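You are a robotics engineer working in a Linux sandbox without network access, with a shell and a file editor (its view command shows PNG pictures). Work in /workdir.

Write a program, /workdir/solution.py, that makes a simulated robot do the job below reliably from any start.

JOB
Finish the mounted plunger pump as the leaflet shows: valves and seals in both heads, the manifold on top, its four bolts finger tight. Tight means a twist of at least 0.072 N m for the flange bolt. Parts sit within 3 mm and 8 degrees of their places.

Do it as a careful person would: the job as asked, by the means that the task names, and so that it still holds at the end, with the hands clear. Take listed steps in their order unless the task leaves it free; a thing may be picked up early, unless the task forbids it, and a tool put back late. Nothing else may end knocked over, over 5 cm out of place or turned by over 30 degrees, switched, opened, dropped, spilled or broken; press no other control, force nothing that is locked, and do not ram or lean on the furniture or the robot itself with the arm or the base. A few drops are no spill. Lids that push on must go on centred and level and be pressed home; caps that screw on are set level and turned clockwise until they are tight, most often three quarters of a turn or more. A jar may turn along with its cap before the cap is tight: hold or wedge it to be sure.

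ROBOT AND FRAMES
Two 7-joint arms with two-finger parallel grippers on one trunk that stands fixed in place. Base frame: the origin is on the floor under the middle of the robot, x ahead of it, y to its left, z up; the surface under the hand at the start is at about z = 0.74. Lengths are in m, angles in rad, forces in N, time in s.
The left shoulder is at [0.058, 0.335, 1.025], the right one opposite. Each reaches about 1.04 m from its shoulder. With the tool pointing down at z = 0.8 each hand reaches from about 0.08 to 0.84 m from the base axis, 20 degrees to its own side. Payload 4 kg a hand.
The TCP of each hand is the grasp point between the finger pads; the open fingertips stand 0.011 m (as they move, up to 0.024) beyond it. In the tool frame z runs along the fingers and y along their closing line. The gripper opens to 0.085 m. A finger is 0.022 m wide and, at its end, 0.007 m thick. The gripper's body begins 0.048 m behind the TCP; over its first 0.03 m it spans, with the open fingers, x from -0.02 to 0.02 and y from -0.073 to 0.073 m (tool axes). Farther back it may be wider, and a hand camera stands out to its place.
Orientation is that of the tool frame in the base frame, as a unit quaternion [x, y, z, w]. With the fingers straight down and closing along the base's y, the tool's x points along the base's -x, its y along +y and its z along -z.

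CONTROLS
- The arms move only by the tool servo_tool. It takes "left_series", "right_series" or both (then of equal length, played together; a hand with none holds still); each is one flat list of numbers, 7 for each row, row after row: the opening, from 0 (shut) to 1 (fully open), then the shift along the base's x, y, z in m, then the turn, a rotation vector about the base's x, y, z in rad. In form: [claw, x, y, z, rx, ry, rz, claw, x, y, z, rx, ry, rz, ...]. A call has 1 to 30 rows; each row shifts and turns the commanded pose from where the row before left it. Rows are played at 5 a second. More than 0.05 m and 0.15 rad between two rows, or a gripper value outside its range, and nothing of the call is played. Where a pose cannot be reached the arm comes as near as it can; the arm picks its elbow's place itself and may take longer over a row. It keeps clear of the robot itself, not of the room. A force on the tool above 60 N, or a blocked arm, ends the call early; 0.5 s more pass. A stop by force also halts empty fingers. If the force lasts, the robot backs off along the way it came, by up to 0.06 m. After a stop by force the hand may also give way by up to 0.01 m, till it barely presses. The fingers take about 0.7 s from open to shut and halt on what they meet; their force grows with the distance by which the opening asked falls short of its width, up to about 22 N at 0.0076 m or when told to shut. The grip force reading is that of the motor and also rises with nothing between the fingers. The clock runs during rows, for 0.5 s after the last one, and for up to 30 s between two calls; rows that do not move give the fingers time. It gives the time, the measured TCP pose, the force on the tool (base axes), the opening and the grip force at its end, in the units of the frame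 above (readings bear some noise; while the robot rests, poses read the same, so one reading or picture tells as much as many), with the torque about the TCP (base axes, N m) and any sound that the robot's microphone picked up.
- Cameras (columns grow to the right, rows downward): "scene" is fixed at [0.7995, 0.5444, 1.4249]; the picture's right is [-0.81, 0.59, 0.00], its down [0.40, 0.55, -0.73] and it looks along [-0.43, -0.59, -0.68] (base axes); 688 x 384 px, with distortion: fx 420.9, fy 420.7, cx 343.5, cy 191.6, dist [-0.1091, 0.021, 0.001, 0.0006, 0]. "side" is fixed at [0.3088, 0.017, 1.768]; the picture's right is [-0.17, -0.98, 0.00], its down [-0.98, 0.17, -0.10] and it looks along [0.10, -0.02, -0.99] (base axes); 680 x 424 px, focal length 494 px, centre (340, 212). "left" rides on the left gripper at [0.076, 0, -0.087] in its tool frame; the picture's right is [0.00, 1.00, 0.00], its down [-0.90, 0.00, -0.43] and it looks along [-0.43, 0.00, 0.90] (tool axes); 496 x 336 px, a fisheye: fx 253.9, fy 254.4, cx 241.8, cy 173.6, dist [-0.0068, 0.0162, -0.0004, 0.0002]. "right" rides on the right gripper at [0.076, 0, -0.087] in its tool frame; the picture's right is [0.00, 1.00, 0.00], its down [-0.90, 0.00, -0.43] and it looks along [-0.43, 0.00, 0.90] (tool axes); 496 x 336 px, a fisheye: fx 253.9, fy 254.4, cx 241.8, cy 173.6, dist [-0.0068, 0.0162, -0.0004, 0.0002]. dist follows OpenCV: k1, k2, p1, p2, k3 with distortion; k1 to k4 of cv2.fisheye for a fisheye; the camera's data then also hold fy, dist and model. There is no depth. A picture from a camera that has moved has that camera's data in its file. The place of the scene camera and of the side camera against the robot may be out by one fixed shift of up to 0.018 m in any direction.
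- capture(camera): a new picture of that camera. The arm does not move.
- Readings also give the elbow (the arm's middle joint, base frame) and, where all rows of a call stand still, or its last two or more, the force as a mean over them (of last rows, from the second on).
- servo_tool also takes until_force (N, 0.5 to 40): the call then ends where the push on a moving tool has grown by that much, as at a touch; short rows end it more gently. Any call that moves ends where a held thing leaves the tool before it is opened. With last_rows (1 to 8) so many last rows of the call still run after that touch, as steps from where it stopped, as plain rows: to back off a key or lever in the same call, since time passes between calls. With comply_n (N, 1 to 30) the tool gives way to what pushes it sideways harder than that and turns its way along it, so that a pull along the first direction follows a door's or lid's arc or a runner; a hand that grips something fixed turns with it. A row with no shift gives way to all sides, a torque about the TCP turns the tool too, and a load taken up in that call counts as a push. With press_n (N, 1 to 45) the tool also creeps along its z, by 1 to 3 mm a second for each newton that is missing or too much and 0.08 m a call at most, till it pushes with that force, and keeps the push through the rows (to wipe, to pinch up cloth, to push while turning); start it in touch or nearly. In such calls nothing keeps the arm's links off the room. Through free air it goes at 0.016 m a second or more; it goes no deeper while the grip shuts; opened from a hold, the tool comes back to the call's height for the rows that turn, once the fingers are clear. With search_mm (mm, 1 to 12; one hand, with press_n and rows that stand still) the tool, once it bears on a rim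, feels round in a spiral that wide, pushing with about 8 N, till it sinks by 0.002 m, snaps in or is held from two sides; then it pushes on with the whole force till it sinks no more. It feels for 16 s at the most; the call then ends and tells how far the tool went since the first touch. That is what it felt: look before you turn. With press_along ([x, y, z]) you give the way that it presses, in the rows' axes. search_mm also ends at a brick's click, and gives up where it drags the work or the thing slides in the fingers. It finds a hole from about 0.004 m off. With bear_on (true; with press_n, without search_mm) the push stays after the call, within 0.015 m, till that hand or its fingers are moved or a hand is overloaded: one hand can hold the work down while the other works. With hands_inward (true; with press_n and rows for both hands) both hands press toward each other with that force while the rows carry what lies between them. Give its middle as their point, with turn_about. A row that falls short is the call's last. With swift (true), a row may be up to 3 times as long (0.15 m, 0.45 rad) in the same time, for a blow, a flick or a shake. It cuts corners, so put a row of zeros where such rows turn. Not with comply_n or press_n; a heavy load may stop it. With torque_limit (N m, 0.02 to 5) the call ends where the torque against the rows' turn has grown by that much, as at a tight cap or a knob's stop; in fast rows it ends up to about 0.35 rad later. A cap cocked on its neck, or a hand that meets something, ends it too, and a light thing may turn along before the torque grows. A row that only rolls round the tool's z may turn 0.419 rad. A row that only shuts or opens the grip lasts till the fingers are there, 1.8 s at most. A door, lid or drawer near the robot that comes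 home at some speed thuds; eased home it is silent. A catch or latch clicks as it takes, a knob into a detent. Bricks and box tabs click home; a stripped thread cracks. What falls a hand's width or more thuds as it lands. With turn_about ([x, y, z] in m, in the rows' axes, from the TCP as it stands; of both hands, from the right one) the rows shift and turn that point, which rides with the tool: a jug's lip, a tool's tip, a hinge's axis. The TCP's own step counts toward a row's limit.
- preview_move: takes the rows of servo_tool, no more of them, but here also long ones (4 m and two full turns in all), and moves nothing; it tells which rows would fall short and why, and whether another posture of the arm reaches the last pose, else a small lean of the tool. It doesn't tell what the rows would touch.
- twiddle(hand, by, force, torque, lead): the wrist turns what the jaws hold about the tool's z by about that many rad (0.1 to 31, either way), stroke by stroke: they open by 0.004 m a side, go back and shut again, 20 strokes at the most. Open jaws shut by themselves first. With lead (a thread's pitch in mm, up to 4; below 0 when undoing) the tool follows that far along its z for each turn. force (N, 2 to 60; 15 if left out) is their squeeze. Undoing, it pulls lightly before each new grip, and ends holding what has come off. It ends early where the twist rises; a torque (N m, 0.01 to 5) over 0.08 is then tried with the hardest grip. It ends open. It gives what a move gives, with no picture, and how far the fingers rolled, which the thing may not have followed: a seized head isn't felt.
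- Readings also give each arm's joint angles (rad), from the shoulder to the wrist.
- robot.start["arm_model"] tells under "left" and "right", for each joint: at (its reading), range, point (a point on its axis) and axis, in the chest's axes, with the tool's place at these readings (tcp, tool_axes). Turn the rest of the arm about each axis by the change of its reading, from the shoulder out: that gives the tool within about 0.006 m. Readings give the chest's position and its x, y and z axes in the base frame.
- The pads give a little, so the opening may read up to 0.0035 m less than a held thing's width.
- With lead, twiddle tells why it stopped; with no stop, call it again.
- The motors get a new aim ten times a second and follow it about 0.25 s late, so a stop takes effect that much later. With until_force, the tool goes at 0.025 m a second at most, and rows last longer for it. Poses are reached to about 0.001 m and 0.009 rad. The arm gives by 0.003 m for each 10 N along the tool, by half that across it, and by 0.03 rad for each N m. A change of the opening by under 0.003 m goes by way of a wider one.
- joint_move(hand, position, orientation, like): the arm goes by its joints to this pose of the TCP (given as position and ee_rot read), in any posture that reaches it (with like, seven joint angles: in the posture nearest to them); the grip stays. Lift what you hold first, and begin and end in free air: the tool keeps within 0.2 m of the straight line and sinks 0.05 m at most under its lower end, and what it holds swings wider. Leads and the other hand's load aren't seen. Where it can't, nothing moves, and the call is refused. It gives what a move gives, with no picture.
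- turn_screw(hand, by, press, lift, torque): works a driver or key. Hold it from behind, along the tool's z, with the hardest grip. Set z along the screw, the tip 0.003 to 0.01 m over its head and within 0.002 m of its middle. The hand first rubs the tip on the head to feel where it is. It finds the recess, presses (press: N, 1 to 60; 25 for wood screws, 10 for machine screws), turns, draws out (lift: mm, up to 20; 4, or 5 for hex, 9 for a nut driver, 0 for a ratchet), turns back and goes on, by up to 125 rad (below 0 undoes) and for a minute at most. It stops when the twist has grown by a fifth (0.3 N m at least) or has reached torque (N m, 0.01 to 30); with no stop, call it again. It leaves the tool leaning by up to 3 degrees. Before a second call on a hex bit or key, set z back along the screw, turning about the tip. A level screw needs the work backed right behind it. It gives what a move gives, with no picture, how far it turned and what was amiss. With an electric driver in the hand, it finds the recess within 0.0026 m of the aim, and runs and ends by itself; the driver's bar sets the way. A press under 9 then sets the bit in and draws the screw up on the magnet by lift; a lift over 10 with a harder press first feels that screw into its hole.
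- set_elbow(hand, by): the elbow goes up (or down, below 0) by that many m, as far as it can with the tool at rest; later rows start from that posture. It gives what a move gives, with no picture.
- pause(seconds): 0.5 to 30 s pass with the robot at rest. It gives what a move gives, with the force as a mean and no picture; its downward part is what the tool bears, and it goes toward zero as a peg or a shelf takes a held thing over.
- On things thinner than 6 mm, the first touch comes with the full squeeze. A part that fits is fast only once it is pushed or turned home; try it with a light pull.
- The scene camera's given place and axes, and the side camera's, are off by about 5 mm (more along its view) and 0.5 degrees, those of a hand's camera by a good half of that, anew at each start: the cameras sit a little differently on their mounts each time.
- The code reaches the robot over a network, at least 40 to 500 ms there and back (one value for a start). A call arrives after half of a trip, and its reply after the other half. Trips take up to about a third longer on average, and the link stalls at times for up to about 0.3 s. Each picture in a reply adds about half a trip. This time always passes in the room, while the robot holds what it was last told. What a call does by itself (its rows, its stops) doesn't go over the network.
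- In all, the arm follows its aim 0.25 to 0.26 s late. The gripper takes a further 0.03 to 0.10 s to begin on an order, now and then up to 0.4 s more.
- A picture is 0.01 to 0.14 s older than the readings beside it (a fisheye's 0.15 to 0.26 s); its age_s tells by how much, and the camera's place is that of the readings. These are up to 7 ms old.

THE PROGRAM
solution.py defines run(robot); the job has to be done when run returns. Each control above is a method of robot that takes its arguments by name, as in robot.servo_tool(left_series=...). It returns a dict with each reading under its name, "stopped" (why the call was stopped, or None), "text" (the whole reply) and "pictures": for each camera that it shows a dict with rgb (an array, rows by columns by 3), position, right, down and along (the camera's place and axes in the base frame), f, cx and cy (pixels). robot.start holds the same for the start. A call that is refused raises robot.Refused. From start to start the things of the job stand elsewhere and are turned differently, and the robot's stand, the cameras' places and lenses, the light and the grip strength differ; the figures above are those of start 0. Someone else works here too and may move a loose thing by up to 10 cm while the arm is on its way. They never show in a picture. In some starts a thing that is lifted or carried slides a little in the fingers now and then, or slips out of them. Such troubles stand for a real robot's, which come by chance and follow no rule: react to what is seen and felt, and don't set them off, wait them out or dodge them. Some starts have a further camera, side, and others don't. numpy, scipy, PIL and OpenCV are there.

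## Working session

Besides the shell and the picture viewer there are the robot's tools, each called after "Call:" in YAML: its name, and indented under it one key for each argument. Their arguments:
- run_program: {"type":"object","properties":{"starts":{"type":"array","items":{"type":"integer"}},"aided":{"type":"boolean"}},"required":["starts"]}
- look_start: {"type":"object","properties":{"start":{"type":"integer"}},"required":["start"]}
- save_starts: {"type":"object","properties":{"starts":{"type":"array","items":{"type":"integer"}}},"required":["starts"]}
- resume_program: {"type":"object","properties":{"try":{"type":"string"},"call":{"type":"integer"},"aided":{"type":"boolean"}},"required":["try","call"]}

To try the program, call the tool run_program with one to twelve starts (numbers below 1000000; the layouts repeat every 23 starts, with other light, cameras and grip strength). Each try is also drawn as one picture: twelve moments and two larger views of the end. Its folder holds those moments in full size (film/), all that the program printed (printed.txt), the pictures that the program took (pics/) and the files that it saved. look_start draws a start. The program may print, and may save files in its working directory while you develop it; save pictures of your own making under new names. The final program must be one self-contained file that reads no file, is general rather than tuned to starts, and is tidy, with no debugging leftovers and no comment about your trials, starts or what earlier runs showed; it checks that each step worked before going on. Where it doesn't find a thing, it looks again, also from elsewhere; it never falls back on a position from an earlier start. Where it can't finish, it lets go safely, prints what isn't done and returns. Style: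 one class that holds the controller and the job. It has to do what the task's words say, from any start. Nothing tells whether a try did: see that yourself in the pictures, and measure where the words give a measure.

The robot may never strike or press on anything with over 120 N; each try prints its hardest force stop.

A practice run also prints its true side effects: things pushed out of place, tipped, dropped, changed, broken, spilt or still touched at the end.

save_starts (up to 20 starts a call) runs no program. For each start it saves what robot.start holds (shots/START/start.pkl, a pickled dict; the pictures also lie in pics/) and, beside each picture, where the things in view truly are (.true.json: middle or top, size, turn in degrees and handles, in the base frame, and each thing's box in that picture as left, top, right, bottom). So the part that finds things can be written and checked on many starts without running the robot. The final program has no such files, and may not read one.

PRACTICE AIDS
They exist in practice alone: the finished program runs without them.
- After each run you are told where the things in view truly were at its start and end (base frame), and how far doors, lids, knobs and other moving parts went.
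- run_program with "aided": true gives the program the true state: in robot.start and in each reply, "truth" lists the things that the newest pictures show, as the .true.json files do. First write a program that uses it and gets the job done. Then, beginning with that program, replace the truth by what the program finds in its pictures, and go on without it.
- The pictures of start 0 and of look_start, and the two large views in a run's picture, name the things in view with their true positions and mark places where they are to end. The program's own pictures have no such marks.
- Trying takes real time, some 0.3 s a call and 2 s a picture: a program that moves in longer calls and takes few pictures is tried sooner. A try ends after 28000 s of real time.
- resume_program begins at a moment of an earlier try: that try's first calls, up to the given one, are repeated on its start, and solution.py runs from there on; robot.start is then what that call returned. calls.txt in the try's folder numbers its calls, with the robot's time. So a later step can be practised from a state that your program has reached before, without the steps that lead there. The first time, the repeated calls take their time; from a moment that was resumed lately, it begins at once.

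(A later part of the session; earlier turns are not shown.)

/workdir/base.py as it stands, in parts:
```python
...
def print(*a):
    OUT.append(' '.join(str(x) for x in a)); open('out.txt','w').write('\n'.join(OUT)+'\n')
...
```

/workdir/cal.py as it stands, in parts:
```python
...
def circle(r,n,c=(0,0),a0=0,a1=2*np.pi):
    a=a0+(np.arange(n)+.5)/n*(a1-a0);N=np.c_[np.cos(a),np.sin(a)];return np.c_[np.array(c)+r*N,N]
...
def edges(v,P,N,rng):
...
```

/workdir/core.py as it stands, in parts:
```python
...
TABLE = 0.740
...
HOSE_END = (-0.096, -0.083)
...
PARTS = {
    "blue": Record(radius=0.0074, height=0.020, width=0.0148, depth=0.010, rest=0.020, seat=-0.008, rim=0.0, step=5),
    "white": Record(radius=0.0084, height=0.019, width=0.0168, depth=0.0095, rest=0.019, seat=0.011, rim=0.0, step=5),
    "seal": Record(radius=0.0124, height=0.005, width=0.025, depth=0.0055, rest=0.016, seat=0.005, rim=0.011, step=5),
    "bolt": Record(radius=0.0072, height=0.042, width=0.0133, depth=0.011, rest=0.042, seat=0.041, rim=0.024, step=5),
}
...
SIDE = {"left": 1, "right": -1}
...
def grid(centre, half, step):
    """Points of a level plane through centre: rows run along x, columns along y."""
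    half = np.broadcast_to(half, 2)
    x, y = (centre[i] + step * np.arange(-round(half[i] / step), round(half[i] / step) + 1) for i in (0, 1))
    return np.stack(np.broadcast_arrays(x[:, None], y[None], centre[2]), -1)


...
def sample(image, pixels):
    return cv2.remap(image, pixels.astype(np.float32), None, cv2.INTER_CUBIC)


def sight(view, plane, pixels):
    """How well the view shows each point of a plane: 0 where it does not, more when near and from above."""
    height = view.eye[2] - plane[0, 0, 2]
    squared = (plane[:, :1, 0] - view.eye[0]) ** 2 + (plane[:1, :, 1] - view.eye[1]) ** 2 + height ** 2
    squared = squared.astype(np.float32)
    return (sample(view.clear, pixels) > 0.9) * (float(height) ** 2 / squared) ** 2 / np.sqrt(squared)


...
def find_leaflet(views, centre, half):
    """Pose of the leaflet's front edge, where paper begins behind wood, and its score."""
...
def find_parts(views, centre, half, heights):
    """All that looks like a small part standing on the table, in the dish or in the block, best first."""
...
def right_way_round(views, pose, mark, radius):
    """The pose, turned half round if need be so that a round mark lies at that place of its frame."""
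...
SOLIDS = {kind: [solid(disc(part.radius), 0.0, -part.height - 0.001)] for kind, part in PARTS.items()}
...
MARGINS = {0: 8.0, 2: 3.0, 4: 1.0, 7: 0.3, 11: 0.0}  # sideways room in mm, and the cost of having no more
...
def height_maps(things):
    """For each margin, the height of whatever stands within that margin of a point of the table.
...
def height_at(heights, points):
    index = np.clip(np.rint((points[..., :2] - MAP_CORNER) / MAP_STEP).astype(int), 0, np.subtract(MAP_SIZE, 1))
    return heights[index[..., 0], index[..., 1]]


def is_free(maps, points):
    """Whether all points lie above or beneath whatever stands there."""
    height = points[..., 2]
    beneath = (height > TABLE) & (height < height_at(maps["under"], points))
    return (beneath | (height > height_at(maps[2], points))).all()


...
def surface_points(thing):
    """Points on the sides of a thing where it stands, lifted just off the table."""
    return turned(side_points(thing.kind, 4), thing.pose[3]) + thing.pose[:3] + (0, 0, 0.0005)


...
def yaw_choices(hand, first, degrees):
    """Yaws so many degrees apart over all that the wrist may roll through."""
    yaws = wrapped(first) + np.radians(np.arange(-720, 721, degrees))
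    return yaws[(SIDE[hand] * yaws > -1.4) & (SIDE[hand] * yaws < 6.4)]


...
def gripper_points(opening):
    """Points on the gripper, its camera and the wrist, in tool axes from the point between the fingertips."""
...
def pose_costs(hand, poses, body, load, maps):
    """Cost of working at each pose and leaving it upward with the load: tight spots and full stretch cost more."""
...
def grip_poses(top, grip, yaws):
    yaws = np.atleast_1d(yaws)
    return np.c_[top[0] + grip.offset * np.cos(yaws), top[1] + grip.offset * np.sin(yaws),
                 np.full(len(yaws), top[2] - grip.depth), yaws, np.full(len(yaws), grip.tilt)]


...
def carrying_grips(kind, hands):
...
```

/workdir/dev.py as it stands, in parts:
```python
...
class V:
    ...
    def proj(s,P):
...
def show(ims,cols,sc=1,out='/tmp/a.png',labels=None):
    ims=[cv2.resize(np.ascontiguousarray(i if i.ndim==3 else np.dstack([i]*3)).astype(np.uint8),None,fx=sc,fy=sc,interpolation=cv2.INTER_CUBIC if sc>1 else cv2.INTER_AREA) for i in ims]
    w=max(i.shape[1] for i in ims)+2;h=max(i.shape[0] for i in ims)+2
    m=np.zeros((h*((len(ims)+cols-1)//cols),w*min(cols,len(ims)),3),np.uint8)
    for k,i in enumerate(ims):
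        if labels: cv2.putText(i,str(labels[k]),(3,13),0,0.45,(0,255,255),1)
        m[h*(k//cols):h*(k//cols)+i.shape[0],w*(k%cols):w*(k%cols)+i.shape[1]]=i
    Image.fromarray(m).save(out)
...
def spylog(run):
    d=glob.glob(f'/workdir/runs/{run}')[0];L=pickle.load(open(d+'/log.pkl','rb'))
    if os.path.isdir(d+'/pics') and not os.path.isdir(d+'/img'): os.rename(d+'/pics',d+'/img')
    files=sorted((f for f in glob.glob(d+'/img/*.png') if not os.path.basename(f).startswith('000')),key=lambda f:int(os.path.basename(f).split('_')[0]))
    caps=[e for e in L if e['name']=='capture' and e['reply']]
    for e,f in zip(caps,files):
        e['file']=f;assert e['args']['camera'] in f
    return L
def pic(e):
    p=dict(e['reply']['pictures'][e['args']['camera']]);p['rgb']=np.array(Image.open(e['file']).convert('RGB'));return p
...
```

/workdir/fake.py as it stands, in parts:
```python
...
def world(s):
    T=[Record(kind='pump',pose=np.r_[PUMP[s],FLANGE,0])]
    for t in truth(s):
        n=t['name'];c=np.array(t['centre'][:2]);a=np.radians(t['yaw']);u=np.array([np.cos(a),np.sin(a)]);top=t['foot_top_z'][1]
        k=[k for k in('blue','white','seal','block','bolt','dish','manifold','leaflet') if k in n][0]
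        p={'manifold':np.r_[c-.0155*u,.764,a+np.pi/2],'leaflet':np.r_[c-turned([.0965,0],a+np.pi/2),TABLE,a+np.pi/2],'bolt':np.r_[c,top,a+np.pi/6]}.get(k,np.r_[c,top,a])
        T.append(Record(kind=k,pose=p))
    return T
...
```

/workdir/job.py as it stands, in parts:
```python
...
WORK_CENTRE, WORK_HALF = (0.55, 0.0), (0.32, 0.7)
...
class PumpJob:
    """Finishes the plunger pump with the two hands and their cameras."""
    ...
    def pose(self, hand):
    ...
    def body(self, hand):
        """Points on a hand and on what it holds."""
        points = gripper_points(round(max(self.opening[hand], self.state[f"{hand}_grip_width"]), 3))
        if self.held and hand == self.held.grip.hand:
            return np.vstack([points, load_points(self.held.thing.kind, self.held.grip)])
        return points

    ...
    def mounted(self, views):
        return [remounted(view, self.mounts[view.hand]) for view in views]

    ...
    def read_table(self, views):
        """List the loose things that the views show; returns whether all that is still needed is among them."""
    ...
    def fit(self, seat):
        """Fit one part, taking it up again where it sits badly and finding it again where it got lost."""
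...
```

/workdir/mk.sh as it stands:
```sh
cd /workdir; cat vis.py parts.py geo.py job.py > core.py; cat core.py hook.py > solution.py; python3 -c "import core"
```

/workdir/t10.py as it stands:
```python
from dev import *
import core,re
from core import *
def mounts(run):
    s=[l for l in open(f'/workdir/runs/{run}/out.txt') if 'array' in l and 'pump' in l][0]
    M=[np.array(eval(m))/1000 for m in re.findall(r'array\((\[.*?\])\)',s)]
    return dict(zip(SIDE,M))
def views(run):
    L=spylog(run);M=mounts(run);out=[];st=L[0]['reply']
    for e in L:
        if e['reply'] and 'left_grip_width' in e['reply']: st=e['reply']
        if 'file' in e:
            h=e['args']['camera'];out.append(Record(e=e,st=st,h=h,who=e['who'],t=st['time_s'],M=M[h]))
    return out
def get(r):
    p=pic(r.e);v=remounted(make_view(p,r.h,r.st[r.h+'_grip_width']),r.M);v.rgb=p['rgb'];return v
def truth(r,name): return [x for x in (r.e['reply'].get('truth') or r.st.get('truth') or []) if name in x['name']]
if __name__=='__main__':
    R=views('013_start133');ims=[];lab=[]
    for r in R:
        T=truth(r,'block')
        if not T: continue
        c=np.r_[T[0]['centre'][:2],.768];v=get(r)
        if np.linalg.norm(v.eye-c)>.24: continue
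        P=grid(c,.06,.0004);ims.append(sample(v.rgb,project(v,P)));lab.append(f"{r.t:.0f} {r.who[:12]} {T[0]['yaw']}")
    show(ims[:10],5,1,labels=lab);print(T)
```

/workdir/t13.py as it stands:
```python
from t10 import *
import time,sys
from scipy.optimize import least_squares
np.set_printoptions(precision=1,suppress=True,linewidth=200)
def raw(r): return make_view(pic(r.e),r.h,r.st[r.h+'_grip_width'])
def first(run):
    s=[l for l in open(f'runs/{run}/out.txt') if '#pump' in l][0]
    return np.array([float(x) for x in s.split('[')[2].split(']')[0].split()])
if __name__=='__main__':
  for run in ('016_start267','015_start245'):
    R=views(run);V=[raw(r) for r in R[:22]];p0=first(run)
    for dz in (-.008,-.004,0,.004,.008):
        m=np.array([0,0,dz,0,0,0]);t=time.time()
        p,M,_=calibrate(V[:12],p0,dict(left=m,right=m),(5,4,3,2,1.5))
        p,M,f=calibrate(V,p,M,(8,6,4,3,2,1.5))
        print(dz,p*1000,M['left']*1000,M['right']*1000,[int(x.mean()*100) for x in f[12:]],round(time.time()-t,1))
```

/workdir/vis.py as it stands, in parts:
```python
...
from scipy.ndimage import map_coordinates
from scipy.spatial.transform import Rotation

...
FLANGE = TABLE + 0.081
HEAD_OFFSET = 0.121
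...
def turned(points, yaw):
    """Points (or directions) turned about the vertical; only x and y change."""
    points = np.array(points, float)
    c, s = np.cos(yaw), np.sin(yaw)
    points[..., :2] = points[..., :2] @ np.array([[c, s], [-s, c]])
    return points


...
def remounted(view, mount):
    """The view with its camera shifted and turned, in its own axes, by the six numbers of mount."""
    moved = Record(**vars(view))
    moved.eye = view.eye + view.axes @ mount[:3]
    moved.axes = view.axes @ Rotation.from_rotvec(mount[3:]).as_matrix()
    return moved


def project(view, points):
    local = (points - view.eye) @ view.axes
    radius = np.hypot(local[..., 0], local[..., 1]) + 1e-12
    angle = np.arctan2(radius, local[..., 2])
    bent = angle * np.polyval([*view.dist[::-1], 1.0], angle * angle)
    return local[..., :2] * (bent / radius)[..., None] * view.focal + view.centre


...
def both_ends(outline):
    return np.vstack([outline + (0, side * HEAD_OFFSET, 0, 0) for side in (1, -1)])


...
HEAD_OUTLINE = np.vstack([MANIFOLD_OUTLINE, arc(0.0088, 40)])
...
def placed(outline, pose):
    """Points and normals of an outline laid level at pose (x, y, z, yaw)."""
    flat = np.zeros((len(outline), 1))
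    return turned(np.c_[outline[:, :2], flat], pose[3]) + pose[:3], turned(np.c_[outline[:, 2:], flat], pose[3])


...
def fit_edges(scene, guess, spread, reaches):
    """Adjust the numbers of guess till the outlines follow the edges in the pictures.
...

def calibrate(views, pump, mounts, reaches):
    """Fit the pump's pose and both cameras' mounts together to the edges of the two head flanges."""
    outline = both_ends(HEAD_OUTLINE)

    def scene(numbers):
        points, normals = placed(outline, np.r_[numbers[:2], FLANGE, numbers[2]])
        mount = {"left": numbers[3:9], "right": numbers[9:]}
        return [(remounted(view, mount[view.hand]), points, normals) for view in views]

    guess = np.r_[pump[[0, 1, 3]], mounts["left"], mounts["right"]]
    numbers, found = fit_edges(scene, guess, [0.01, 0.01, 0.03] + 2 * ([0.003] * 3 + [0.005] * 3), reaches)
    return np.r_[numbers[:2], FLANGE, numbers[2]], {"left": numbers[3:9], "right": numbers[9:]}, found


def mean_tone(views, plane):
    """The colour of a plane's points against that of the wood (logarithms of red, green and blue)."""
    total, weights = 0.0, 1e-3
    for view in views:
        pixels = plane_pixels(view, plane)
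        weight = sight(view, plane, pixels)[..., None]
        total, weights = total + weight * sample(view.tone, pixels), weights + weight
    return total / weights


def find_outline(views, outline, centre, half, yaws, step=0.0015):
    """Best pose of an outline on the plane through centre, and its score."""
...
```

```bash
cd /workdir; python - <<'E'
s=open('vis.py').read()
a=s.index('def calibrate(');b=s.index('def mean_tone(')
s=s[:a]+'''def calibrate(views, pump):
    """Fit the pump's pose and both cameras' mounts: first to the middles of the two heads, then to their edges.

    Returns the pose, the mounts, and for each view the share of the better seen head's edges that fit.
    """
    def heads(numbers):
        return np.r_[numbers[:2], FLANGE] + turned([(0, HEAD_OFFSET, 0), (0, -HEAD_OFFSET, 0)], numbers[2])

    def mounts(numbers):
        return {"left": numbers[3:9], "right": numbers[9:]}

    def misses(numbers):
        return np.concatenate([(numbers - guess) / spread, *(
            project(remounted(view, mounts(numbers)[view.hand]), heads(numbers)[end]) - pixel
            for view, end, pixel in middles)])

    def scene(numbers):
        points, normals = placed(both_ends(HEAD_OUTLINE), np.r_[numbers[:2], FLANGE, numbers[2]])
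        return [(remounted(view, mounts(numbers)[view.hand]), points, normals) for view in views]

    guess = np.r_[pump[[0, 1, 3]], np.zeros(12)]
    spread = np.array([0.01, 0.01, 0.03] + 2 * [0.003, 0.003, 0.005, 0.005, 0.005, 0.005])
    middles = []
    for view, (end, head) in product(views, enumerate(heads(guess))):
        seen, score = find_outline([view], HEAD_OUTLINE, head, 0.05, [pump[3]], 0.001)
        if score > 0.3:
            middles.append((view, end, project(view, seen[:3])))
    rough = least_squares(misses, guess, x_scale=spread, loss="cauchy", f_scale=3).x
    numbers, found = fit_edges(scene, rough, spread, (4, 3, 2, 1.5))
    return np.r_[numbers[:2], FLANGE, numbers[2]], mounts(numbers), np.reshape(found, (len(views), 2, -1)).mean(2).max(1)


'''+s[b:]
s=s.replace("from scipy.spatial.transform","from scipy.optimize import least_squares\nfrom scipy.spatial.transform")
open('vis.py','w').write(s)
E
sh mk.sh; cat > t14.py <<'E'
from t13 import *
import glob,os
for d in sorted(glob.glob('runs/01[56]_*'))[int(sys.argv[1])::2]:
    run=os.path.basename(d);R=views(run);V=[raw(r) for r in R[:22]];p0=first(run);t=time.time()
    p1,M1,f1=calibrate(V[:12],p0);p,M,f=calibrate(V,p1)
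    tr=np.round(p[:2]/.025)*.025
    print(run[-3:],(p0[:2]-tr)*1000,(p1[:2]-tr)*1000,np.r_[p[:2]-tr,p[3]]*1000,M['left'][:3]*1000,M['right'][:3]*1000,(f[12:]*100).astype(int),round(time.time()-t,1),flush=True)
E
python t14.py 0 > /tmp/0.txt & python t14.py 1 > /tmp/1.txt; wait; cat /tmp/0.txt /tmp/1.txt
```

```text
232 [ 0.  -2.5] [-0.2 -0.3] [-0.5  0.1 -0.2] [3.4 3.2 0.4] [-1.4 -1.  -1.7] [82 86 81 82 88 92 90 60 87 77] 2.3
237 [-1.5 -1.5] [1.  1.5] [0.1 0.8 0.8] [ 0.5  0.9 -1.1] [ 0.1 -0.2 -2.5] [86 93 72 88 94 77 83 81 65 85] 2.4
240 [ 0.5 -2.5] [-0.6 -0.3] [-0.6 -0.1 -0.6] [ 0.3 -0.8  1.5] [ 0.1  0.2 -4.3] [81 75 59 80 82 82 78 72 64 79] 3.8
242 [ 0.  -4.5] [-0.4 -0.3] [ 0.  -0.6  0.7] [0.6 2.2 2.3] [ 1.4 -1.  -0.3] [76 81 65 71 78 88 93 78 86 88] 3.3
245 [-1.5  5. ] [-1.1  2.1] [-1.  -0.2 -0.1] [-3.5  0.4 -3.2] [-1.3  1.2 -4. ] [81 93 72 92 91 88 92 82 84 93] 2.5
248 [ 3.  -2.5] [ 0.8 -1.4] [ 0.3 -0.3 -0.2] [1.8 1.1 0.8] [-0.5 -3.8 -0.7] [84 97 86 85 91 81 94 73 88 80] 3.5
255 [-1.5 -2.5] [-0.4  1.2] [-0.8  0.6 -0.4] [-2.  -0.8  1.5] [ 1.3  0.4 -2.1] [82 96 69 76 93 94 92 80 89 85] 2.7
260 [-1.5 -3. ] [-1.5 -0.1] [-0.5 -0.4  0.6] [-0.8 -1.4  3.6] [1.8 2.1 5.3] [92 94 74 78 91 62 67 79 56 77] 3.9
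263 [ 2. -4.] [-0.2 -1.9] [-0.1 -0.5  1. ] [-2.1  1.6 -2.5] [-0.1  0.4  0.9] [81 94 84 90 95 84 85 72 88 91] 3.2
265 [-3.  -1.5] [-0.   1.5] [-0.3  0.3 -0.4] [-1.2  2.   2.6] [-0.8 -4.  -3.1] [71 94 67 84 95 89 89 75 86 85] 3.9
268 [0.  0.5] [ 1.  -1.3] [-0.5  0.3 -0.2] [ 0.3 -3.6 -4.2] [0.3 0.9 2.1] [93 85 89 97 95 92 96 81 84 94] 3.5
271 [-1.5 -2.5] [-1.2  0.6] [-0.5 -0.4  0.7] [-1.9 -1.4 -2.4] [ 0.1  0.6 -1.3] [86 91 71 83 94 85 96 83 71 92] 3.0
233 [-0.5 -5. ] [-1.4 -0.5] [ 0.1 -0.3  0.8] [ 2.2  1.1 -6.5] [-1.6 -0.3 -3. ] [92 86 88 85 92 76 87 73 84 90] 2.8
238 [-2.5 -3. ] [ 0.4 -0.2] [-0.3  1.  -0.5] [4.2 1.9 0.9] [ 1.3 -1.7  3.8] [76 95 75 83 94 86 77 71 86 81] 3.5
241 [-3.5 -2. ] [-1.6 -0.4] [ 0.4 -0.6  0.1] [-0.4  3.4 -1.3] [ 0.   2.2 -0.7] [69 82 84 77 82 64 88 76 63 77] 3.0
244 [-3.  -3.5] [-0.6 -0.4] [-0.9  0.3  1. ] [ 1.2 -0.8  5.7] [ 1.9 -0.4 -4.7] [77 94 74 78 94 86 84 71 89 87] 2.8
247 [-1.5 -1. ] [0.8 0.1] [-0.1  0.8 -0.3] [1.3 1.  1.8] [0.1 1.8 4.2] [81 93 68 82 83 84 92 68 75 91] 3.7
249 [ 3.5 -1.5] [2.4 1.1] [0.5 0.5 1.3] [0.2 0.4 7.9] [ 0.7 -2.8 -3.6] [60 94 84 89 93 96 89 72 91 91] 2.4
256 [-0.5 -3.5] [-0.8 -1.3] [-0.3 -0.5  0.6] [ 0.9 -0.7 -3. ] [-0.2  3.7 -2.3] [96 95 94 90 90 97 83 82 69 95] 2.7
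261 [-5.5 -1.5] [-0.7  1.1] [-0.9  0.2  0.2] [ 1.4  1.5 -3.2] [-1.9 -0.7 -2.2] [77 92 75 67 91 90 93 61 85 94] 4.2
264 [-3.5 -2. ] [ 0.1 -0.4] [ 0.2  1.  -0.1] [ 0.9  1.4 -0.3] [2.1 1.6 0.2] [90 77 78 92 93 77 93 78 72 85] 3.5
267 [-1.5  4. ] [1.1 1.2] [ 0.7 -0.1  0.5] [-2.7 -0.1 -1.7] [-1.7  1.2 -5.8] [67 88 61 88 95 78 83 65 85 93] 2.9
270 [-1.5 -2.5] [ 1.  -0.7] [0.3 0.  0.3] [1.8 1.5 0.2] [0.4 1.  1.4] [65 82 74 78 84 89 93 83 82 93] 2.8
272 [-1.  0.] [0.8 0.7] [-0.6  0.1 -0.5] [-1.6 -1.4  2.9] [1.5 0.1 1.5] [81 94 73 87 96 67 89 78 86 84] 2.5
```

```bash
cd /workdir; cat > slips.py <<'E'
import dev,glob,os,sys,numpy as np
from scipy.spatial.transform import Rotation
np.set_printoptions(precision=1,suppress=True,linewidth=200)
def rel(r,h,name=None):
    A=Rotation.from_quat(r[h+'_ee_rot']).as_matrix();p=np.array(r[h+'_position'])+.024*A[:,2]
    T=[x for x in r.get('truth') or [] if (x['name']==name if name else any(k in x['name'] for k in('valve','seal','manifold','flange')) and 'dish' not in x['name'])]
    if not T: return None
    x=min(T,key=lambda x:np.linalg.norm(np.array(x['centre'])-p)-(.02 if 'manif' in x['name'] else 0))
    return x,(np.array(x['centre'])-p)@A*1000
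tot=0
for d in sorted(glob.glob('runs/'+sys.argv[1])):
    L=dev.spylog(os.path.basename(d));held=None;n=0;ev=[]
    for e in L:
        r=e['reply'];w=e.get('who','')
        if not r or e['name']!='servo_tool': continue
        h='left' if 'left_series' in e['args'] else 'right'
        if w.startswith('still<set_opening<pick') and 'slide' not in w:
            held=rel(r,h) if r[h+'_grip_width']>.005 else None;n+=1
        elif held and 'travel<lower' in w:
            now=rel(r,h,held[0]['name'])
            if 'left the tool' in (r['stopped'] or ''): ev.append(f"OUT {held[0]['name'][:8]} t={r['time_s']} -> {now and (now[0]['centre'],now[0]['tilt'])}");held=None;continue
            if now:
                dd=now[1]-held[1]
                if np.linalg.norm(dd)>2.3 or abs(now[0]['tilt']-held[0]['tilt'])>2: ev.append(f"{held[0]['name'][:8]} t={r['time_s']} {dd} tilt {held[0]['tilt']}->{now[0]['tilt']}");held=now
        elif 'feel<lower' in w: held=None
    tot+=n;print(os.path.basename(d),n,ev)
print(tot)
E
python slips.py '01[1256]_*'
```

```text
011_start115 0 []
011_start120 0 []
011_start138 0 []
011_start161 0 []
012_start115 0 []
012_start161 0 []
012_start184 0 []
012_start207 0 []
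015_start232 6 []
015_start233 9 []
015_start237 8 []
015_start238 10 []
015_start240 8 []
015_start241 11 []
015_start242 6 []
015_start244 8 []
015_start245 10 []
015_start247 10 []
015_start248 9 []
015_start249 10 []
016_start255 13 []
016_start256 11 []
016_start260 11 []
016_start261 12 []
016_start263 11 []
016_start264 4 ['OUT blue suc t=162.1 -> ([0.416, 0.176, 0.752], 90)']
016_start265 13 []
016_start267 10 ['black po t=329.0 [ 0.3  0.4 -3.2] tilt 1->1']
016_start268 11 []
016_start270 12 []
016_start271 12 []
016_start272 13 []
238
```

```bash
cd /workdir; cat > t15.py <<'E'
from t13 import *
import glob,os,pickle
def calib(run):
    f=f'runs/{run}/cal.pkl'
    if not os.path.exists(f):
        R=views(run);V=[raw(r) for r in R[:22]];p,M,_=calibrate(V,calibrate(V[:12],first(run))[0]);pickle.dump((p,M),open(f,'wb'))
    return pickle.load(open(f,'rb'))
def load(run):
    p,M=calib(run);R=views(run)
    for r in R: r.M=M[r.h]
    return R,p
KIND={'blue suction valve':'blue','white delivery valve':'white','black port seal':'seal','flange bolt':'bolt','delivery manifold':'manifold','drilled bolt block':'block','red valve dish':'dish'}
def things(r):
    out=[]
    for x in r.e['reply'].get('truth') or []:
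        k=KIND.get(x['name'])
        if k: out.append(Record(kind=k,pose=np.r_[x['centre'][:2],x['centre'][2]+x['size'][2]/2,np.radians(x['yaw'])],tilt=x['tilt'],x=x))
    return out
RUNS=[os.path.basename(d) for d in sorted(glob.glob('runs/01[56]_*'))]
if __name__=='__main__':
  ims=[];lab=[]
  for run in RUNS:
    R,p=load(run);tones=[]
    B=[t for t in things(R[5]) if t.kind=='bolt'];V=[get(r) for r in R[:12]]
    for b in B:
        b.pose[2]=.782
        vs=sorted(V,key=lambda v:-sight(v,grid(b.pose,.001,.001),project(v,grid(b.pose,.001,.001))).mean())[:3]
        tones+=[sample(v.tone,project(v,grid(b.pose,.003,.001))).mean((0,1)) for v in vs]
    for v in vs[:2]: ims.append(sample(v.rgb,project(v,grid(b.pose,.025,.0005))));lab.append(run[-3:])
    T=np.array(tones);print(run[-3:],'b-r',np.percentile(T[:,2]-T[:,0],[0,50,100])*100,'r-g',np.percentile(T[:,0]-T[:,1],[0,50,100])*100,'g',np.percentile(T[:,1],[0,50,100])*100)
  show(ims,12,1.2,labels=lab)
E
python t15.py
```

```text
232 b-r [32.4 35.1 42. ] r-g [-22.9 -20.  -18.5] g [18.1 32.7 77.4]
233 b-r [32.5 35.  59.9] r-g [-28.  -19.9 -18.5] g [15.5 31.7 84.7]
237 b-r [35.6 39.6 67. ] r-g [-28.3 -20.  -18.7] g [16.1 28.2 60.9]
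238 b-r [31.7 39.8 42.4] r-g [-24.3 -22.1 -17.2] g [21.5 35.5 46.9]
240 b-r [30.8 36.7 43.6] r-g [-23.3 -20.8 -16.7] g [24.8 33.  73.4]
241 b-r [29.4 35.8 64.4] r-g [-29.2 -19.1 -17. ] g [11.9 36.4 73.7]
242 b-r [33.  36.4 64.3] r-g [-27.  -18.4 -17.2] g [ 7.6 29.9 64.5]
244 b-r [33.2 36.4 41.9] r-g [-21.6 -19.  -18.8] g [ 5.6 31.3 48.5]
245 b-r [32.8 38.  51.6] r-g [-26.5 -21.3 -18.4] g [ 6.3 25.8 92.4]
247 b-r [31.4 34.9 37.3] r-g [-20.7 -19.6 -16.3] g [ 2.9 25.2 35.6]
248 b-r [29.4 33.1 59.5] r-g [-27.8 -19.3 -17.5] g [15.4 30.8 80.1]
249 b-r [28.4 31.7 42. ] r-g [-22.6 -17.7 -16.3] g [ 7.4 26.3 64.1]
255 b-r [33.8 38.6 43. ] r-g [-22.9 -21.6 -19. ] g [14.3 32.4 74.5]
256 b-r [33.  35.9 62.9] r-g [-27.6 -20.2 -18.4] g [13.  33.9 74.7]
260 b-r [32.1 37.4 64.7] r-g [-32.8 -21.9 -18.3] g [21.1 36.6 97.5]
261 b-r [31.9 33.9 37.1] r-g [-20.9 -19.8 -18.1] g [ 9.9 34.8 43.9]
263 b-r [31.7 36.7 60.9] r-g [-29.8 -19.6 -18. ] g [13.3 35.2 76.9]
264 b-r [28.2 35.6 61.8] r-g [-27.2 -19.5 -16.8] g [ 6.8 31.2 81.1]
265 b-r [32.4 35.2 59.1] r-g [-28.7 -20.  -18.1] g [12.3 30.5 87.1]
267 b-r [26.9 34.2 38.2] r-g [-21.6 -19.9 -16.7] g [18.7 31.5 47.1]
268 b-r [29.9 32.6 65.7] r-g [-30.5 -18.6 -16.9] g [ 5.5 26.8 79.5]
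270 b-r [30.5 35.  36.6] r-g [-19.3 -18.  -15.3] g [-1.8 22.5 30.7]
271 b-r [27.1 32.1 60. ] r-g [-28.7 -18.6 -16. ] g [13.9 31.9 78.9]
272 b-r [30.8 35.  43. ] r-g [-22.5 -20.1 -16.9] g [15.2 36.9 66. ]
```

View /tmp/a.png

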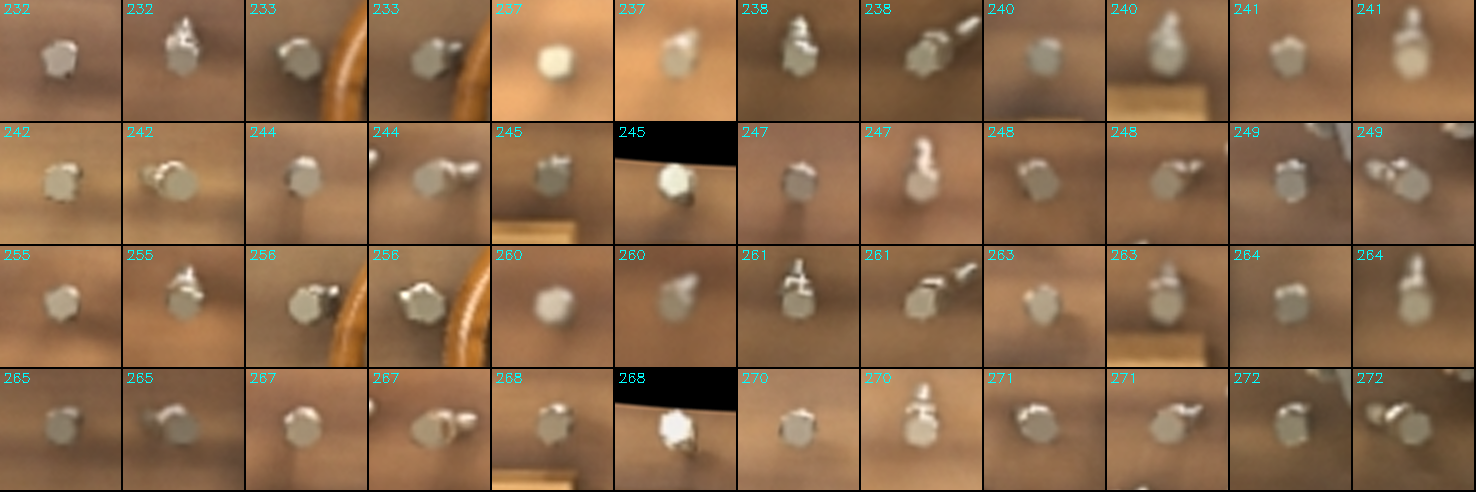

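```bash
cd /workdir; cat > t16.py <<'E'
from t15 import *
import io,contextlib
class Rb: start={}
for run in RUNS[int(sys.argv[1])::2]:
    R,p=load(run);J=PumpJob(Rb);J.mounts=calib(run)[1];V=[raw(r) for r in R[:22]]
    J.pump=Record(kind='pump',pose=right_way_round(J.mounted(V),p,(*HOSE_END,-.027),.0115));J.fixed.append(J.pump)
    pose,sc=find_leaflet(J.mounted(V[:12]),(*WORK_CENTRE,TABLE),WORK_HALF);J.fixed.append(Record(kind='leaflet',pose=pose))
    b=io.StringIO()
    with contextlib.redirect_stdout(b): ok=J.read_table(V)
    parts=find_parts(J.mounted(V),WORK_CENTRE,WORK_HALF,height_maps([t for t in J.fixed+J.loose if t.kind not in PARTS])[0])
    T=things(R[5]);tr={k:[] for k in PARTS};fa=[]
    for q in parts:
        (tr[q.kind] if any(t.kind==q.kind and np.linalg.norm((t.pose-q.pose)[:2])<.005 for t in T) else fa).append(q)
    print(run[-3:],ok,{k:[int(q.score*100) for q in v] for k,v in tr.items()},[(q.kind,(q.pose[:2]*1000).round().tolist(),int(q.score*100)) for q in fa[:2]],flush=True)
E
python t16.py 0 > /tmp/0.txt & python t16.py 1 > /tmp/1.txt; wait; cat /tmp/0.txt /tmp/1.txt | tr -d "'" 
```

```text
Still running in the background as job /tmp/bash_jobs.1000/3ab0571d2a3f (pid 3974).
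```

```bash
cat /tmp/0.txt /tmp/1.txt | tr -d "'"; free -m; ps aux --sort=-%cpu | head -4 | cut -c1-150
```

```text
232 True {blue: [83, 75], white: [91, 89], seal: [72, 65], bolt: [76, 75, 75, 74]} [(bolt, [594.0, -100.0], 42), (white, [729.0, -641.0], 34)]
237 True {blue: [86, 80], white: [91, 91], seal: [72, 68], bolt: [72, 69, 69, 68]} [(bolt, [596.0, -49.0], 42), (white, [731.0, -592.0], 37)]
240 True {blue: [80, 76], white: [88, 84], seal: [60, 52], bolt: [74, 73, 70, 58]} [(bolt, [543.0, -100.0], 40), (seal, [419.0, -223.0], 36)]
242 True {blue: [85, 79], white: [91, 91], seal: [67, 54], bolt: [76, 74, 68, 68]} [(bolt, [594.0, -50.0], 42), (white, [740.0, 308.0], 38)]
245 True {blue: [73, 72], white: [92, 92], seal: [66, 63], bolt: [71, 70, 70, 63]} [(white, [730.0, -498.0], 42), (white, [743.0, -142.0], 34)]
248 True {blue: [84, 81], white: [90, 80], seal: [67, 67], bolt: [74, 73, 71, 71]} [(bolt, [594.0, -100.0], 43), (white, [728.0, -640.0], 33)]
255 True {blue: [82, 77], white: [93, 90], seal: [76, 73], bolt: [72, 72, 69, 69]} [(bolt, [594.0, -98.0], 39), (bolt, [594.0, -2.0], 34)]
260 True {blue: [82, 78], white: [90, 88], seal: [68, 66], bolt: [74, 74, 71, 70]} [(bolt, [596.0, -50.0], 40), (white, [731.0, -593.0], 35)]
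263 True {blue: [82, 80], white: [91, 89], seal: [75, 73], bolt: [77, 75, 75, 64]} [(bolt, [544.0, -100.0], 36), (seal, [417.0, -223.0], 35)]
265 True {blue: [84, 82], white: [92, 91], seal: [71, 69], bolt: [74, 73, 71, 67]} [(bolt, [594.0, -48.0], 42), (white, [740.0, 308.0], 38)]
268 True {blue: [75, 73], white: [93, 92], seal: [70, 69], bolt: [77, 75, 72, 70]} [(white, [743.0, -142.0], 36), (white, [731.0, -498.0], 36)]
233 True {blue: [89, 63], white: [81, 81], seal: [73, 68], bolt: [77, 71, 70, 69]} [(bolt, [495.0, 300.0], 45), (bolt, [267.0, 542.0], 44)]
238 True {blue: [82, 76], white: [91, 90], seal: [73, 70], bolt: [79, 72, 68, 63]} [(bolt, [544.0, -49.0], 36), (seal, [371.0, 35.0], 34)]
241 True {blue: [83, 72], white: [90, 87], seal: [55, 50], bolt: [76, 75, 73, 71]} [(seal, [368.0, -233.0], 44), (bolt, [495.0, -151.0], 42)]
244 True {blue: [80, 75], white: [93, 81], seal: [67, 67], bolt: [71, 68, 63, 62]} [(bolt, [594.0, 100.0], 41), (bolt, [594.0, 0.0], 38)]
247 True {blue: [83, 72], white: [90, 86], seal: [70, 68], bolt: [81, 63, 61, 53]} [(white, [731.0, -498.0], 38), (bolt, [594.0, 35.0], 38)]
249 True {blue: [83, 79], white: [90, 85], seal: [73, 71], bolt: [73, 66, 66, 65]} [(bolt, [545.0, -49.0], 37), (white, [712.0, -592.0], 36)]
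256 True {blue: [88, 64], white: [79, 78], seal: [76, 72], bolt: [73, 73, 72, 71]} [(bolt, [267.0, 542.0], 46), (bolt, [495.0, 300.0], 40)]
261 True {blue: [82, 76], white: [92, 90], seal: [73, 69], bolt: [82, 69, 68, 63]} [(bolt, [544.0, -49.0], 36), (white, [710.0, -592.0], 36)]
264 True {blue: [83, 76], white: [89, 88], seal: [66, 63], bolt: [75, 72, 71, 69]} [(bolt, [495.0, -149.0], 46), (seal, [368.0, -233.0], 40)]
267 True {blue: [83, 74], white: [92, 81], seal: [63, 61], bolt: [70, 66, 63, 61]} [(bolt, [596.0, 1.0], 42), (seal, [491.0, -118.0], 38)]
270 True {blue: [83, 73], white: [90, 84], seal: [62, 55], bolt: [75, 73, 66, 60]} [(white, [730.0, -498.0], 39), (white, [768.0, -104.0], 36)]
               total        used        free      shared  buff/cache   available
Mem:            3987         968        2756          13         492        3018
Swap:              0           0           0
USER       PID %CPU %MEM    VSZ   RSS TTY      STAT START   TIME COMMAND
```

```bash
cd /workdir; python - <<'E'
from t15 import *
R,p=load('016_start264');ims=[];lab=[]
for r in R:
    if not (160<r.t<300): continue
    T=[t for t in things(r) if t.kind=='blue' and t.tilt>45]
    if not T: continue
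    c=np.array(T[0].x['centre']);v=get(r);d=np.linalg.norm(v.eye-c)
    if d<.35 and sample(v.clear,project(v,c[None,None]))[0,0]>.9:
        ims.append(sample(v.rgb,project(v,grid(c,.025,.00025))));lab.append(f"{r.t:.0f} {d:.2f} y{T[0].x['yaw']:.0f}")
R,p=load('016_start265')
for kind in ('blue','white','seal','bolt'):
  n=0
  for r in R:
    if not r.who.startswith('capture<lower'): continue
    v=get(r);T=[t for t in things(r) if t.kind==kind and np.linalg.norm(np.array(t.x['centre'])-v.eye)<.15 and t.pose[2]>.835]
    if T and n<1:
        u=project(v,np.array(T[0].x['centre'])).astype(int);ims.append(cv2.resize(v.rgb[u[1]-50:u[1]+50,u[0]-50:u[0]+50],(201,201),interpolation=cv2.INTER_CUBIC));lab.append(kind);n+=1
show(ims[:21],7,1,labels=lab)
E
```

```text
(no output)
```

View /tmp/a.png

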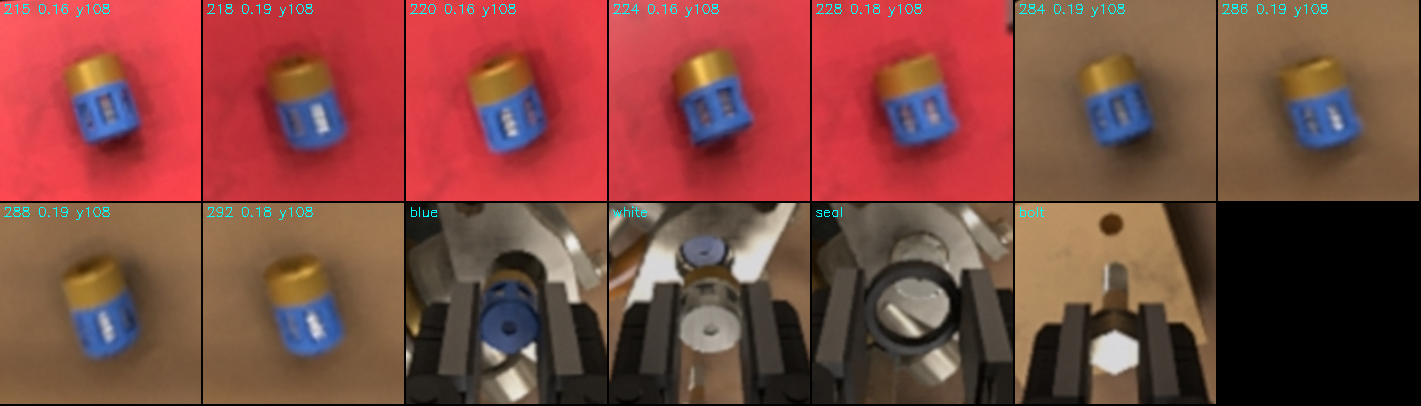

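```bash
cd /workdir; cat fake.py; cat > t17.py <<'E'
from fake import *
import dev
S=2;im=np.full((900*S//2+1,1100*S//2+1,3),255,np.uint8)
def px(p): return (int((.55-p[1])*500*S),int((.45-p[0])*500*S))
for so in SOLIDS['pump']: cv2.polylines(im,[np.array([px(p) for p in so.outline])],True,(120,120,120),1)
for n in range(23):
    T=world(n);pump=[t for t in T if t.kind=='pump'][0]
    for t in T:
        q=t.pose[:2]-pump.pose[:2]
        if t.kind in PARTS: cv2.circle(im,px(q),int(PARTS[t.kind].radius*500*S),dict(blue=(0,0,255),white=(0,170,170),seal=(0,0,0),bolt=(255,0,0))[t.kind],1);(t.kind!='seal') and cv2.putText(im,str(n),(px(q)[0]-6,px(q)[1]+3),0,.3,(0,0,0),1)
        elif t.kind=='manifold': cv2.line(im,px(q+turned([0,-.19],t.pose[3])),px(q+turned([0,.15],t.pose[3])),(255,170,0),1)
        elif t.kind=='leaflet': cv2.line(im,px(q+turned([0,-.21],t.pose[3])),px(q+turned([0,.21],t.pose[3])),(0,200,0),1)
dev.show([im[150:]],1)
E
python t17.py
```

```text
# kinematic stand-in to exercise the planner offline: perception comes from the truth
import sys,time,numpy as np,pickle
import core
from core import *
from lay import truth,PUMP
def world(s):
    T=[Record(kind='pump',pose=np.r_[PUMP[s],FLANGE,0])]
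    for t in truth(s):
        n=t['name'];c=np.array(t['centre'][:2]);a=np.radians(t['yaw']);u=np.array([np.cos(a),np.sin(a)]);top=t['foot_top_z'][1]
        k=[k for k in('blue','white','seal','block','bolt','dish','manifold','leaflet') if k in n][0]
        p={'manifold':np.r_[c-.0155*u,.764,a+np.pi/2],'leaflet':np.r_[c-turned([.0965,0],a+np.pi/2),TABLE,a+np.pi/2],'bolt':np.r_[c,top,a+np.pi/6]}.get(k,np.r_[c,top,a])
        T.append(Record(kind=k,pose=p))
    return T
class Robot:
    Refused=ValueError
    def __init__(s,n):
        s.start={k:v for k,v in pickle.load(open(f'shots/{n%23}/start.pkl','rb')).items() if k!='pictures'};s.st=dict(s.start);s.t=0;s.held=0.015;s.pics=0;s.tw=0
    def joint_move(s,hand,position,orientation,like):
        s.st[hand+'_position']=np.array(position);s.st[hand+'_ee_rot']=np.array(orientation);return dict(s.st,stopped=None)
    def servo_tool(s,**k):
        if 'torque_limit' in k:
            s.tw+=1
            if s.tw%4 in(3,0):
                for h in SIDE:
                    if h+'_series' in k: s.st[h+'_grip_width']=.0133
                return dict(s.st,stopped='torque')
        for h in SIDE:
            if h+'_series' in k:
                R=np.reshape(k[h+'_series'],(-1,7));assert len(R)<=30
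                for r in R:
                    assert np.linalg.norm(r[1:4])<=.05 and np.linalg.norm(r[4:])<=(.15 if r[1:4].any() else .419),r
                    s.st[h+'_position']=np.add(s.st[h+'_position'],r[1:4]);s.st[h+'_ee_rot']=(Rotation.from_rotvec(r[4:])*Rotation.from_quat(s.st[h+'_ee_rot'])).as_quat()
                s.st[h+'_grip_width']=r[0]*.085 or s.held
        s.t+=.2*len(R)+.8;return dict(s.st,stopped=None)
    def capture(s,camera):
        s.pics+=1;s.t+=.4;A=Rotation.from_quat(s.st[camera+'_ee_rot']).as_matrix()
        return dict(pictures={camera:Record(eye=s.st[camera+'_position']+A@[.076,0,-.087],hand=camera)})
def play(n,T):
    R=Robot(n);J=PumpJob(R);out=[]
    core.print=lambda *a:out.append(' '.join(map(str,a)))
    core.make_view=lambda p,*a:p;J.mounted=lambda v:v
    def fp(v): J.pump=T[0];J.fixed+=[t for t in T if t.kind in('pump','leaflet')];return True
    def rt(v):
        if not J.loose and not J.fitted: J.loose=[t for t in T if t.kind not in('pump','leaflet')]
        elif sum(o.startswith('Try') for o in out)>1: raise RuntimeError('given up')
        return True
    J.find_pump=fp;J.read_table=rt;core.calibrate=lambda v,p,m,r:(p,m,[])
    core.locate_part=lambda v,k,g,*a:g;core.locate_manifold=lambda v,g,*a:g;core.locate_block=lambda v,g:g;core.is_still_there=lambda *a:True;core.share_like=lambda *a:1
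    pk,tc,sw=J.pick,J.touch,J.stow
    def pick(p): R.held=SIZES[p.thing.kind].width;return pk(p)
    def touch(*a,**k): h=R.held;R.held=0;tc(*a,**k);R.held=h;return 0
    def stow(b): out.append('#stow');sw(b)
    J.pick=pick;J.touch=touch;J.stow=stow;t=time.time()
    J.run()
    print(n,round(R.t),R.pics,round(time.time()-t),[o for o in out if o.startswith(('Not','Try','The h'))][:2],' '.join(o.split()[1][:2]+o.split()[2] if o[1]=='p' else o.split()[0] for o in out if o.startswith(('#stow','#slid')) or o.startswith('#plan') and float(o.split()[2])>2.5),[o.split()[-2] for o in out if o.startswith('#strokes')],flush=True)
if __name__=='__main__':
  for n in map(int,sys.argv[1:]): play(n,world(n))
```

View /tmp/a.png

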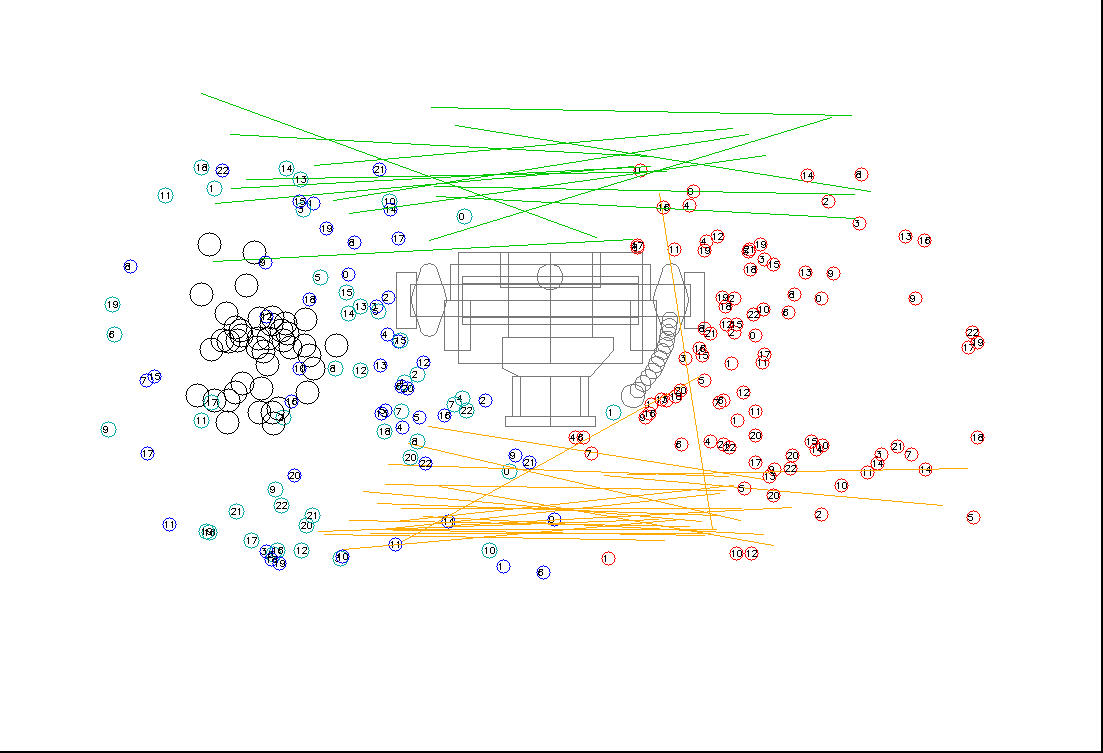

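```bash
cd /workdir; cat > t18.py <<'E'
from fake import *
np.set_printoptions(precision=3,suppress=True,linewidth=200)
T=world(1);pump=T[0]
for t in T: print(t.kind,(t.pose[:2]-pump.pose[:2]),end='; ')
v=[t for t in T if t.kind=='white' and t.pose[1]<0][0]
maps=height_maps([t for t in T if t is not v]);sides=surface_points(v);res=[]
for deg in np.arange(0,360,7.5):
    u=turned([1,0,0],np.radians(deg))
    L=max([l for l in (0,.01,.02,.03,.04,.05) if l==0 or is_free(maps,sides+np.arange(.004,l+.001,.004)[:,None,None]*u)])
    if L<.02: continue
    pin=np.r_[(v.pose[:3]-u*(.0084+.004+.002))[:2],TABLE+.042+.006]
    room=max([m for m in MARGINS if height_at(maps[m],pin)<TABLE+.001],default=-1)
    best=(np.inf,)
    for g in carrying_grips('bolt',SIDE):
        if g.opening<.025: continue
        poses=grip_poses(pin,g,yaw_choices(g.hand,0,10));body=gripper_points(.0133)
        c=np.max([pose_costs(g.hand,poses+np.r_[u*l,0,0],body,body[:0],maps) for l in (0,.01,.02,.03)],0)+g.cost
        if c.min()<best[0]: best=(round(c.min(),1),round(c.min()-g.cost,1),g.hand,round(np.degrees(g.tilt)),g.offset,g.depth,round(np.degrees(poses[c.argmin(),3])))
    print(deg,L,room,best,flush=True)
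E
python t18.py
```

```text
pump [0. 0.]; seal [-0.095  0.353]; seal [-0.083  0.308]; blue [-0.266  0.047]; blue [0.097 0.237]; manifold [-0.187  0.014]; block [-0.07 -0.3 ]; bolt [-0.258 -0.058]; bolt [-0.12  -0.187]; bolt [-0.104 -0.101]; bolt [-0.063 -0.181]; dish [-0.127  0.32 ]; white [-0.112 -0.063]; white [0.112 0.336]; 0.0 0.03 11 (inf,)
7.5 0.03 11 (np.float64(11.8), np.float64(8.0), 'right', -15, -0.005, 0.006, -90)
15.0 0.03 11 (inf,)
22.5 0.03 11 (inf,)
30.0 0.03 11 (inf,)
37.5 0.02 11 (inf,)
45.0 0.02 11 (inf,)
157.5 0.05 2 (inf,)
165.0 0.05 4 (inf,)
172.5 0.05 4 (inf,)
180.0 0.05 7 (np.float64(11.8), np.float64(8.0), 'right', -15, -0.005, 0.006, -90)
187.5 0.05 7 (np.float64(11.8), np.float64(8.0), 'right', -15, -0.005, 0.006, -90)
195.0 0.05 11 (inf,)
202.5 0.05 11 (inf,)
210.0 0.05 11 (inf,)
217.5 0.04 11 (inf,)
225.0 0.04 11 (inf,)
232.5 0.05 11 (inf,)
240.0 0.05 7 (inf,)
247.5 0.05 7 (inf,)
255.0 0.03 7 (inf,)
262.5 0.02 4 (inf,)
270.0 0.02 4 (inf,)
277.5 0.02 2 (inf,)
285.0 0.02 2 (inf,)
292.5 0.02 4 (inf,)
300.0 0.02 4 (inf,)
307.5 0.03 4 (inf,)
315.0 0.05 7 (inf,)
322.5 0.05 7 (inf,)
330.0 0.04 7 (inf,)
337.5 0.04 11 (inf,)
345.0 0.03 11 (inf,)
352.5 0.03 11 (inf,)
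```

```bash
cd /workdir; ls runs/014_start1/ runs/014_start1/img 2>/dev/null | head -60 | tr '\n' ' '; cat t11.py | head -40; python - <<'E'
from t10 import *
R=views('014_start1') if False else None
L=spylog('014_start1');c=np.array([.563,-.063,.76]);ims=[]
for e in L:
    if 'file' in e:
        p=pic(e);v=V(p);d=np.linalg.norm(v.p-c);u=v.proj(c)
        if d<.36 and 40<u[0]<456 and 30<u[1]<230:
            u=u.astype(int);im=np.pad(p['rgb'],((80,80),(80,80),(0,0)));ims.append(im[u[1]:u[1]+160,u[0]:u[0]+160])
print(len(ims));show(ims[:8],4,2.2)
E
```

```text
runs/014_start1/: calls.txt film film.png img log.pkl out.txt printed.txt solution.py  runs/014_start1/img: 000_left.json 000_left.png 000_right.json 000_right.png 000_scene.json 000_scene.png 000_side.json 000_side.png 005_left.json 005_left.png 006_right.json 006_right.png 008_left.json 008_left.png 009_right.json 009_right.png 012_left.json 012_left.png 013_right.json 013_right.png 015_left.json 015_left.png 016_right.json 016_right.png 018_left.json 018_left.png 019_right.json 019_right.png 022_left.json 022_left.png 023_right.json 023_right.png 027_left.json 027_left.png 030_left.json 030_left.png 032_left.json 032_left.png 035_left.json 035_left.png 037_left.json 037_left.png 041_right.json 041_right.png 044_right.json 044_right.png 046_right.json 046_right.png 049_right.json from fake import *
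T=world(1);p=T[0].pose
w=min((t for t in T if t.kind=='white'),key=lambda t:np.linalg.norm((t.pose-p)[:2]))
for skip in ((),('bolt',),('bolt','manifold')):
  maps=height_maps([t for t in T if t is not w and t.kind not in skip])
  out=[]
  for tilt in np.radians([30,38,45,52,60,68,-30,-38,-45,-52,-60,-68]):
    for gap in (.004,.003,.002):
      B=gripper_points(.0168+2*gap)
      for depth in (.0095,.008,.006,.004):
        for off in (0,.003,-.003):
            g=Record(tilt=tilt,offset=off,depth=depth)
            yaws=np.radians(np.arange(0,360,5));P=grip_poses(w.pose,g,yaws);Q=body_points(P,B);z=Q[...,2]
            ok=(((z>TABLE)&(z<height_at(maps['under'],Q)))|(z>height_at(maps[2],Q))).all(1)
            if ok.any():
                out.append((round(np.degrees(tilt)),gap,depth,off,np.degrees(yaws[ok]).round().astype(int).tolist(),[float(max(reach_slack(h,np.c_[P[ok][:,:3],P[ok][:,3]+k*2*np.pi,P[ok][:,4]]).max() for k in(-1,0)).round(3)) for h in SIDE]))
  out.sort(key=lambda o:(-o[1],o[3]*-np.sign(o[0]),-o[2]));print(skip,len(out));[print(o) for o in out[:10]]
12
```

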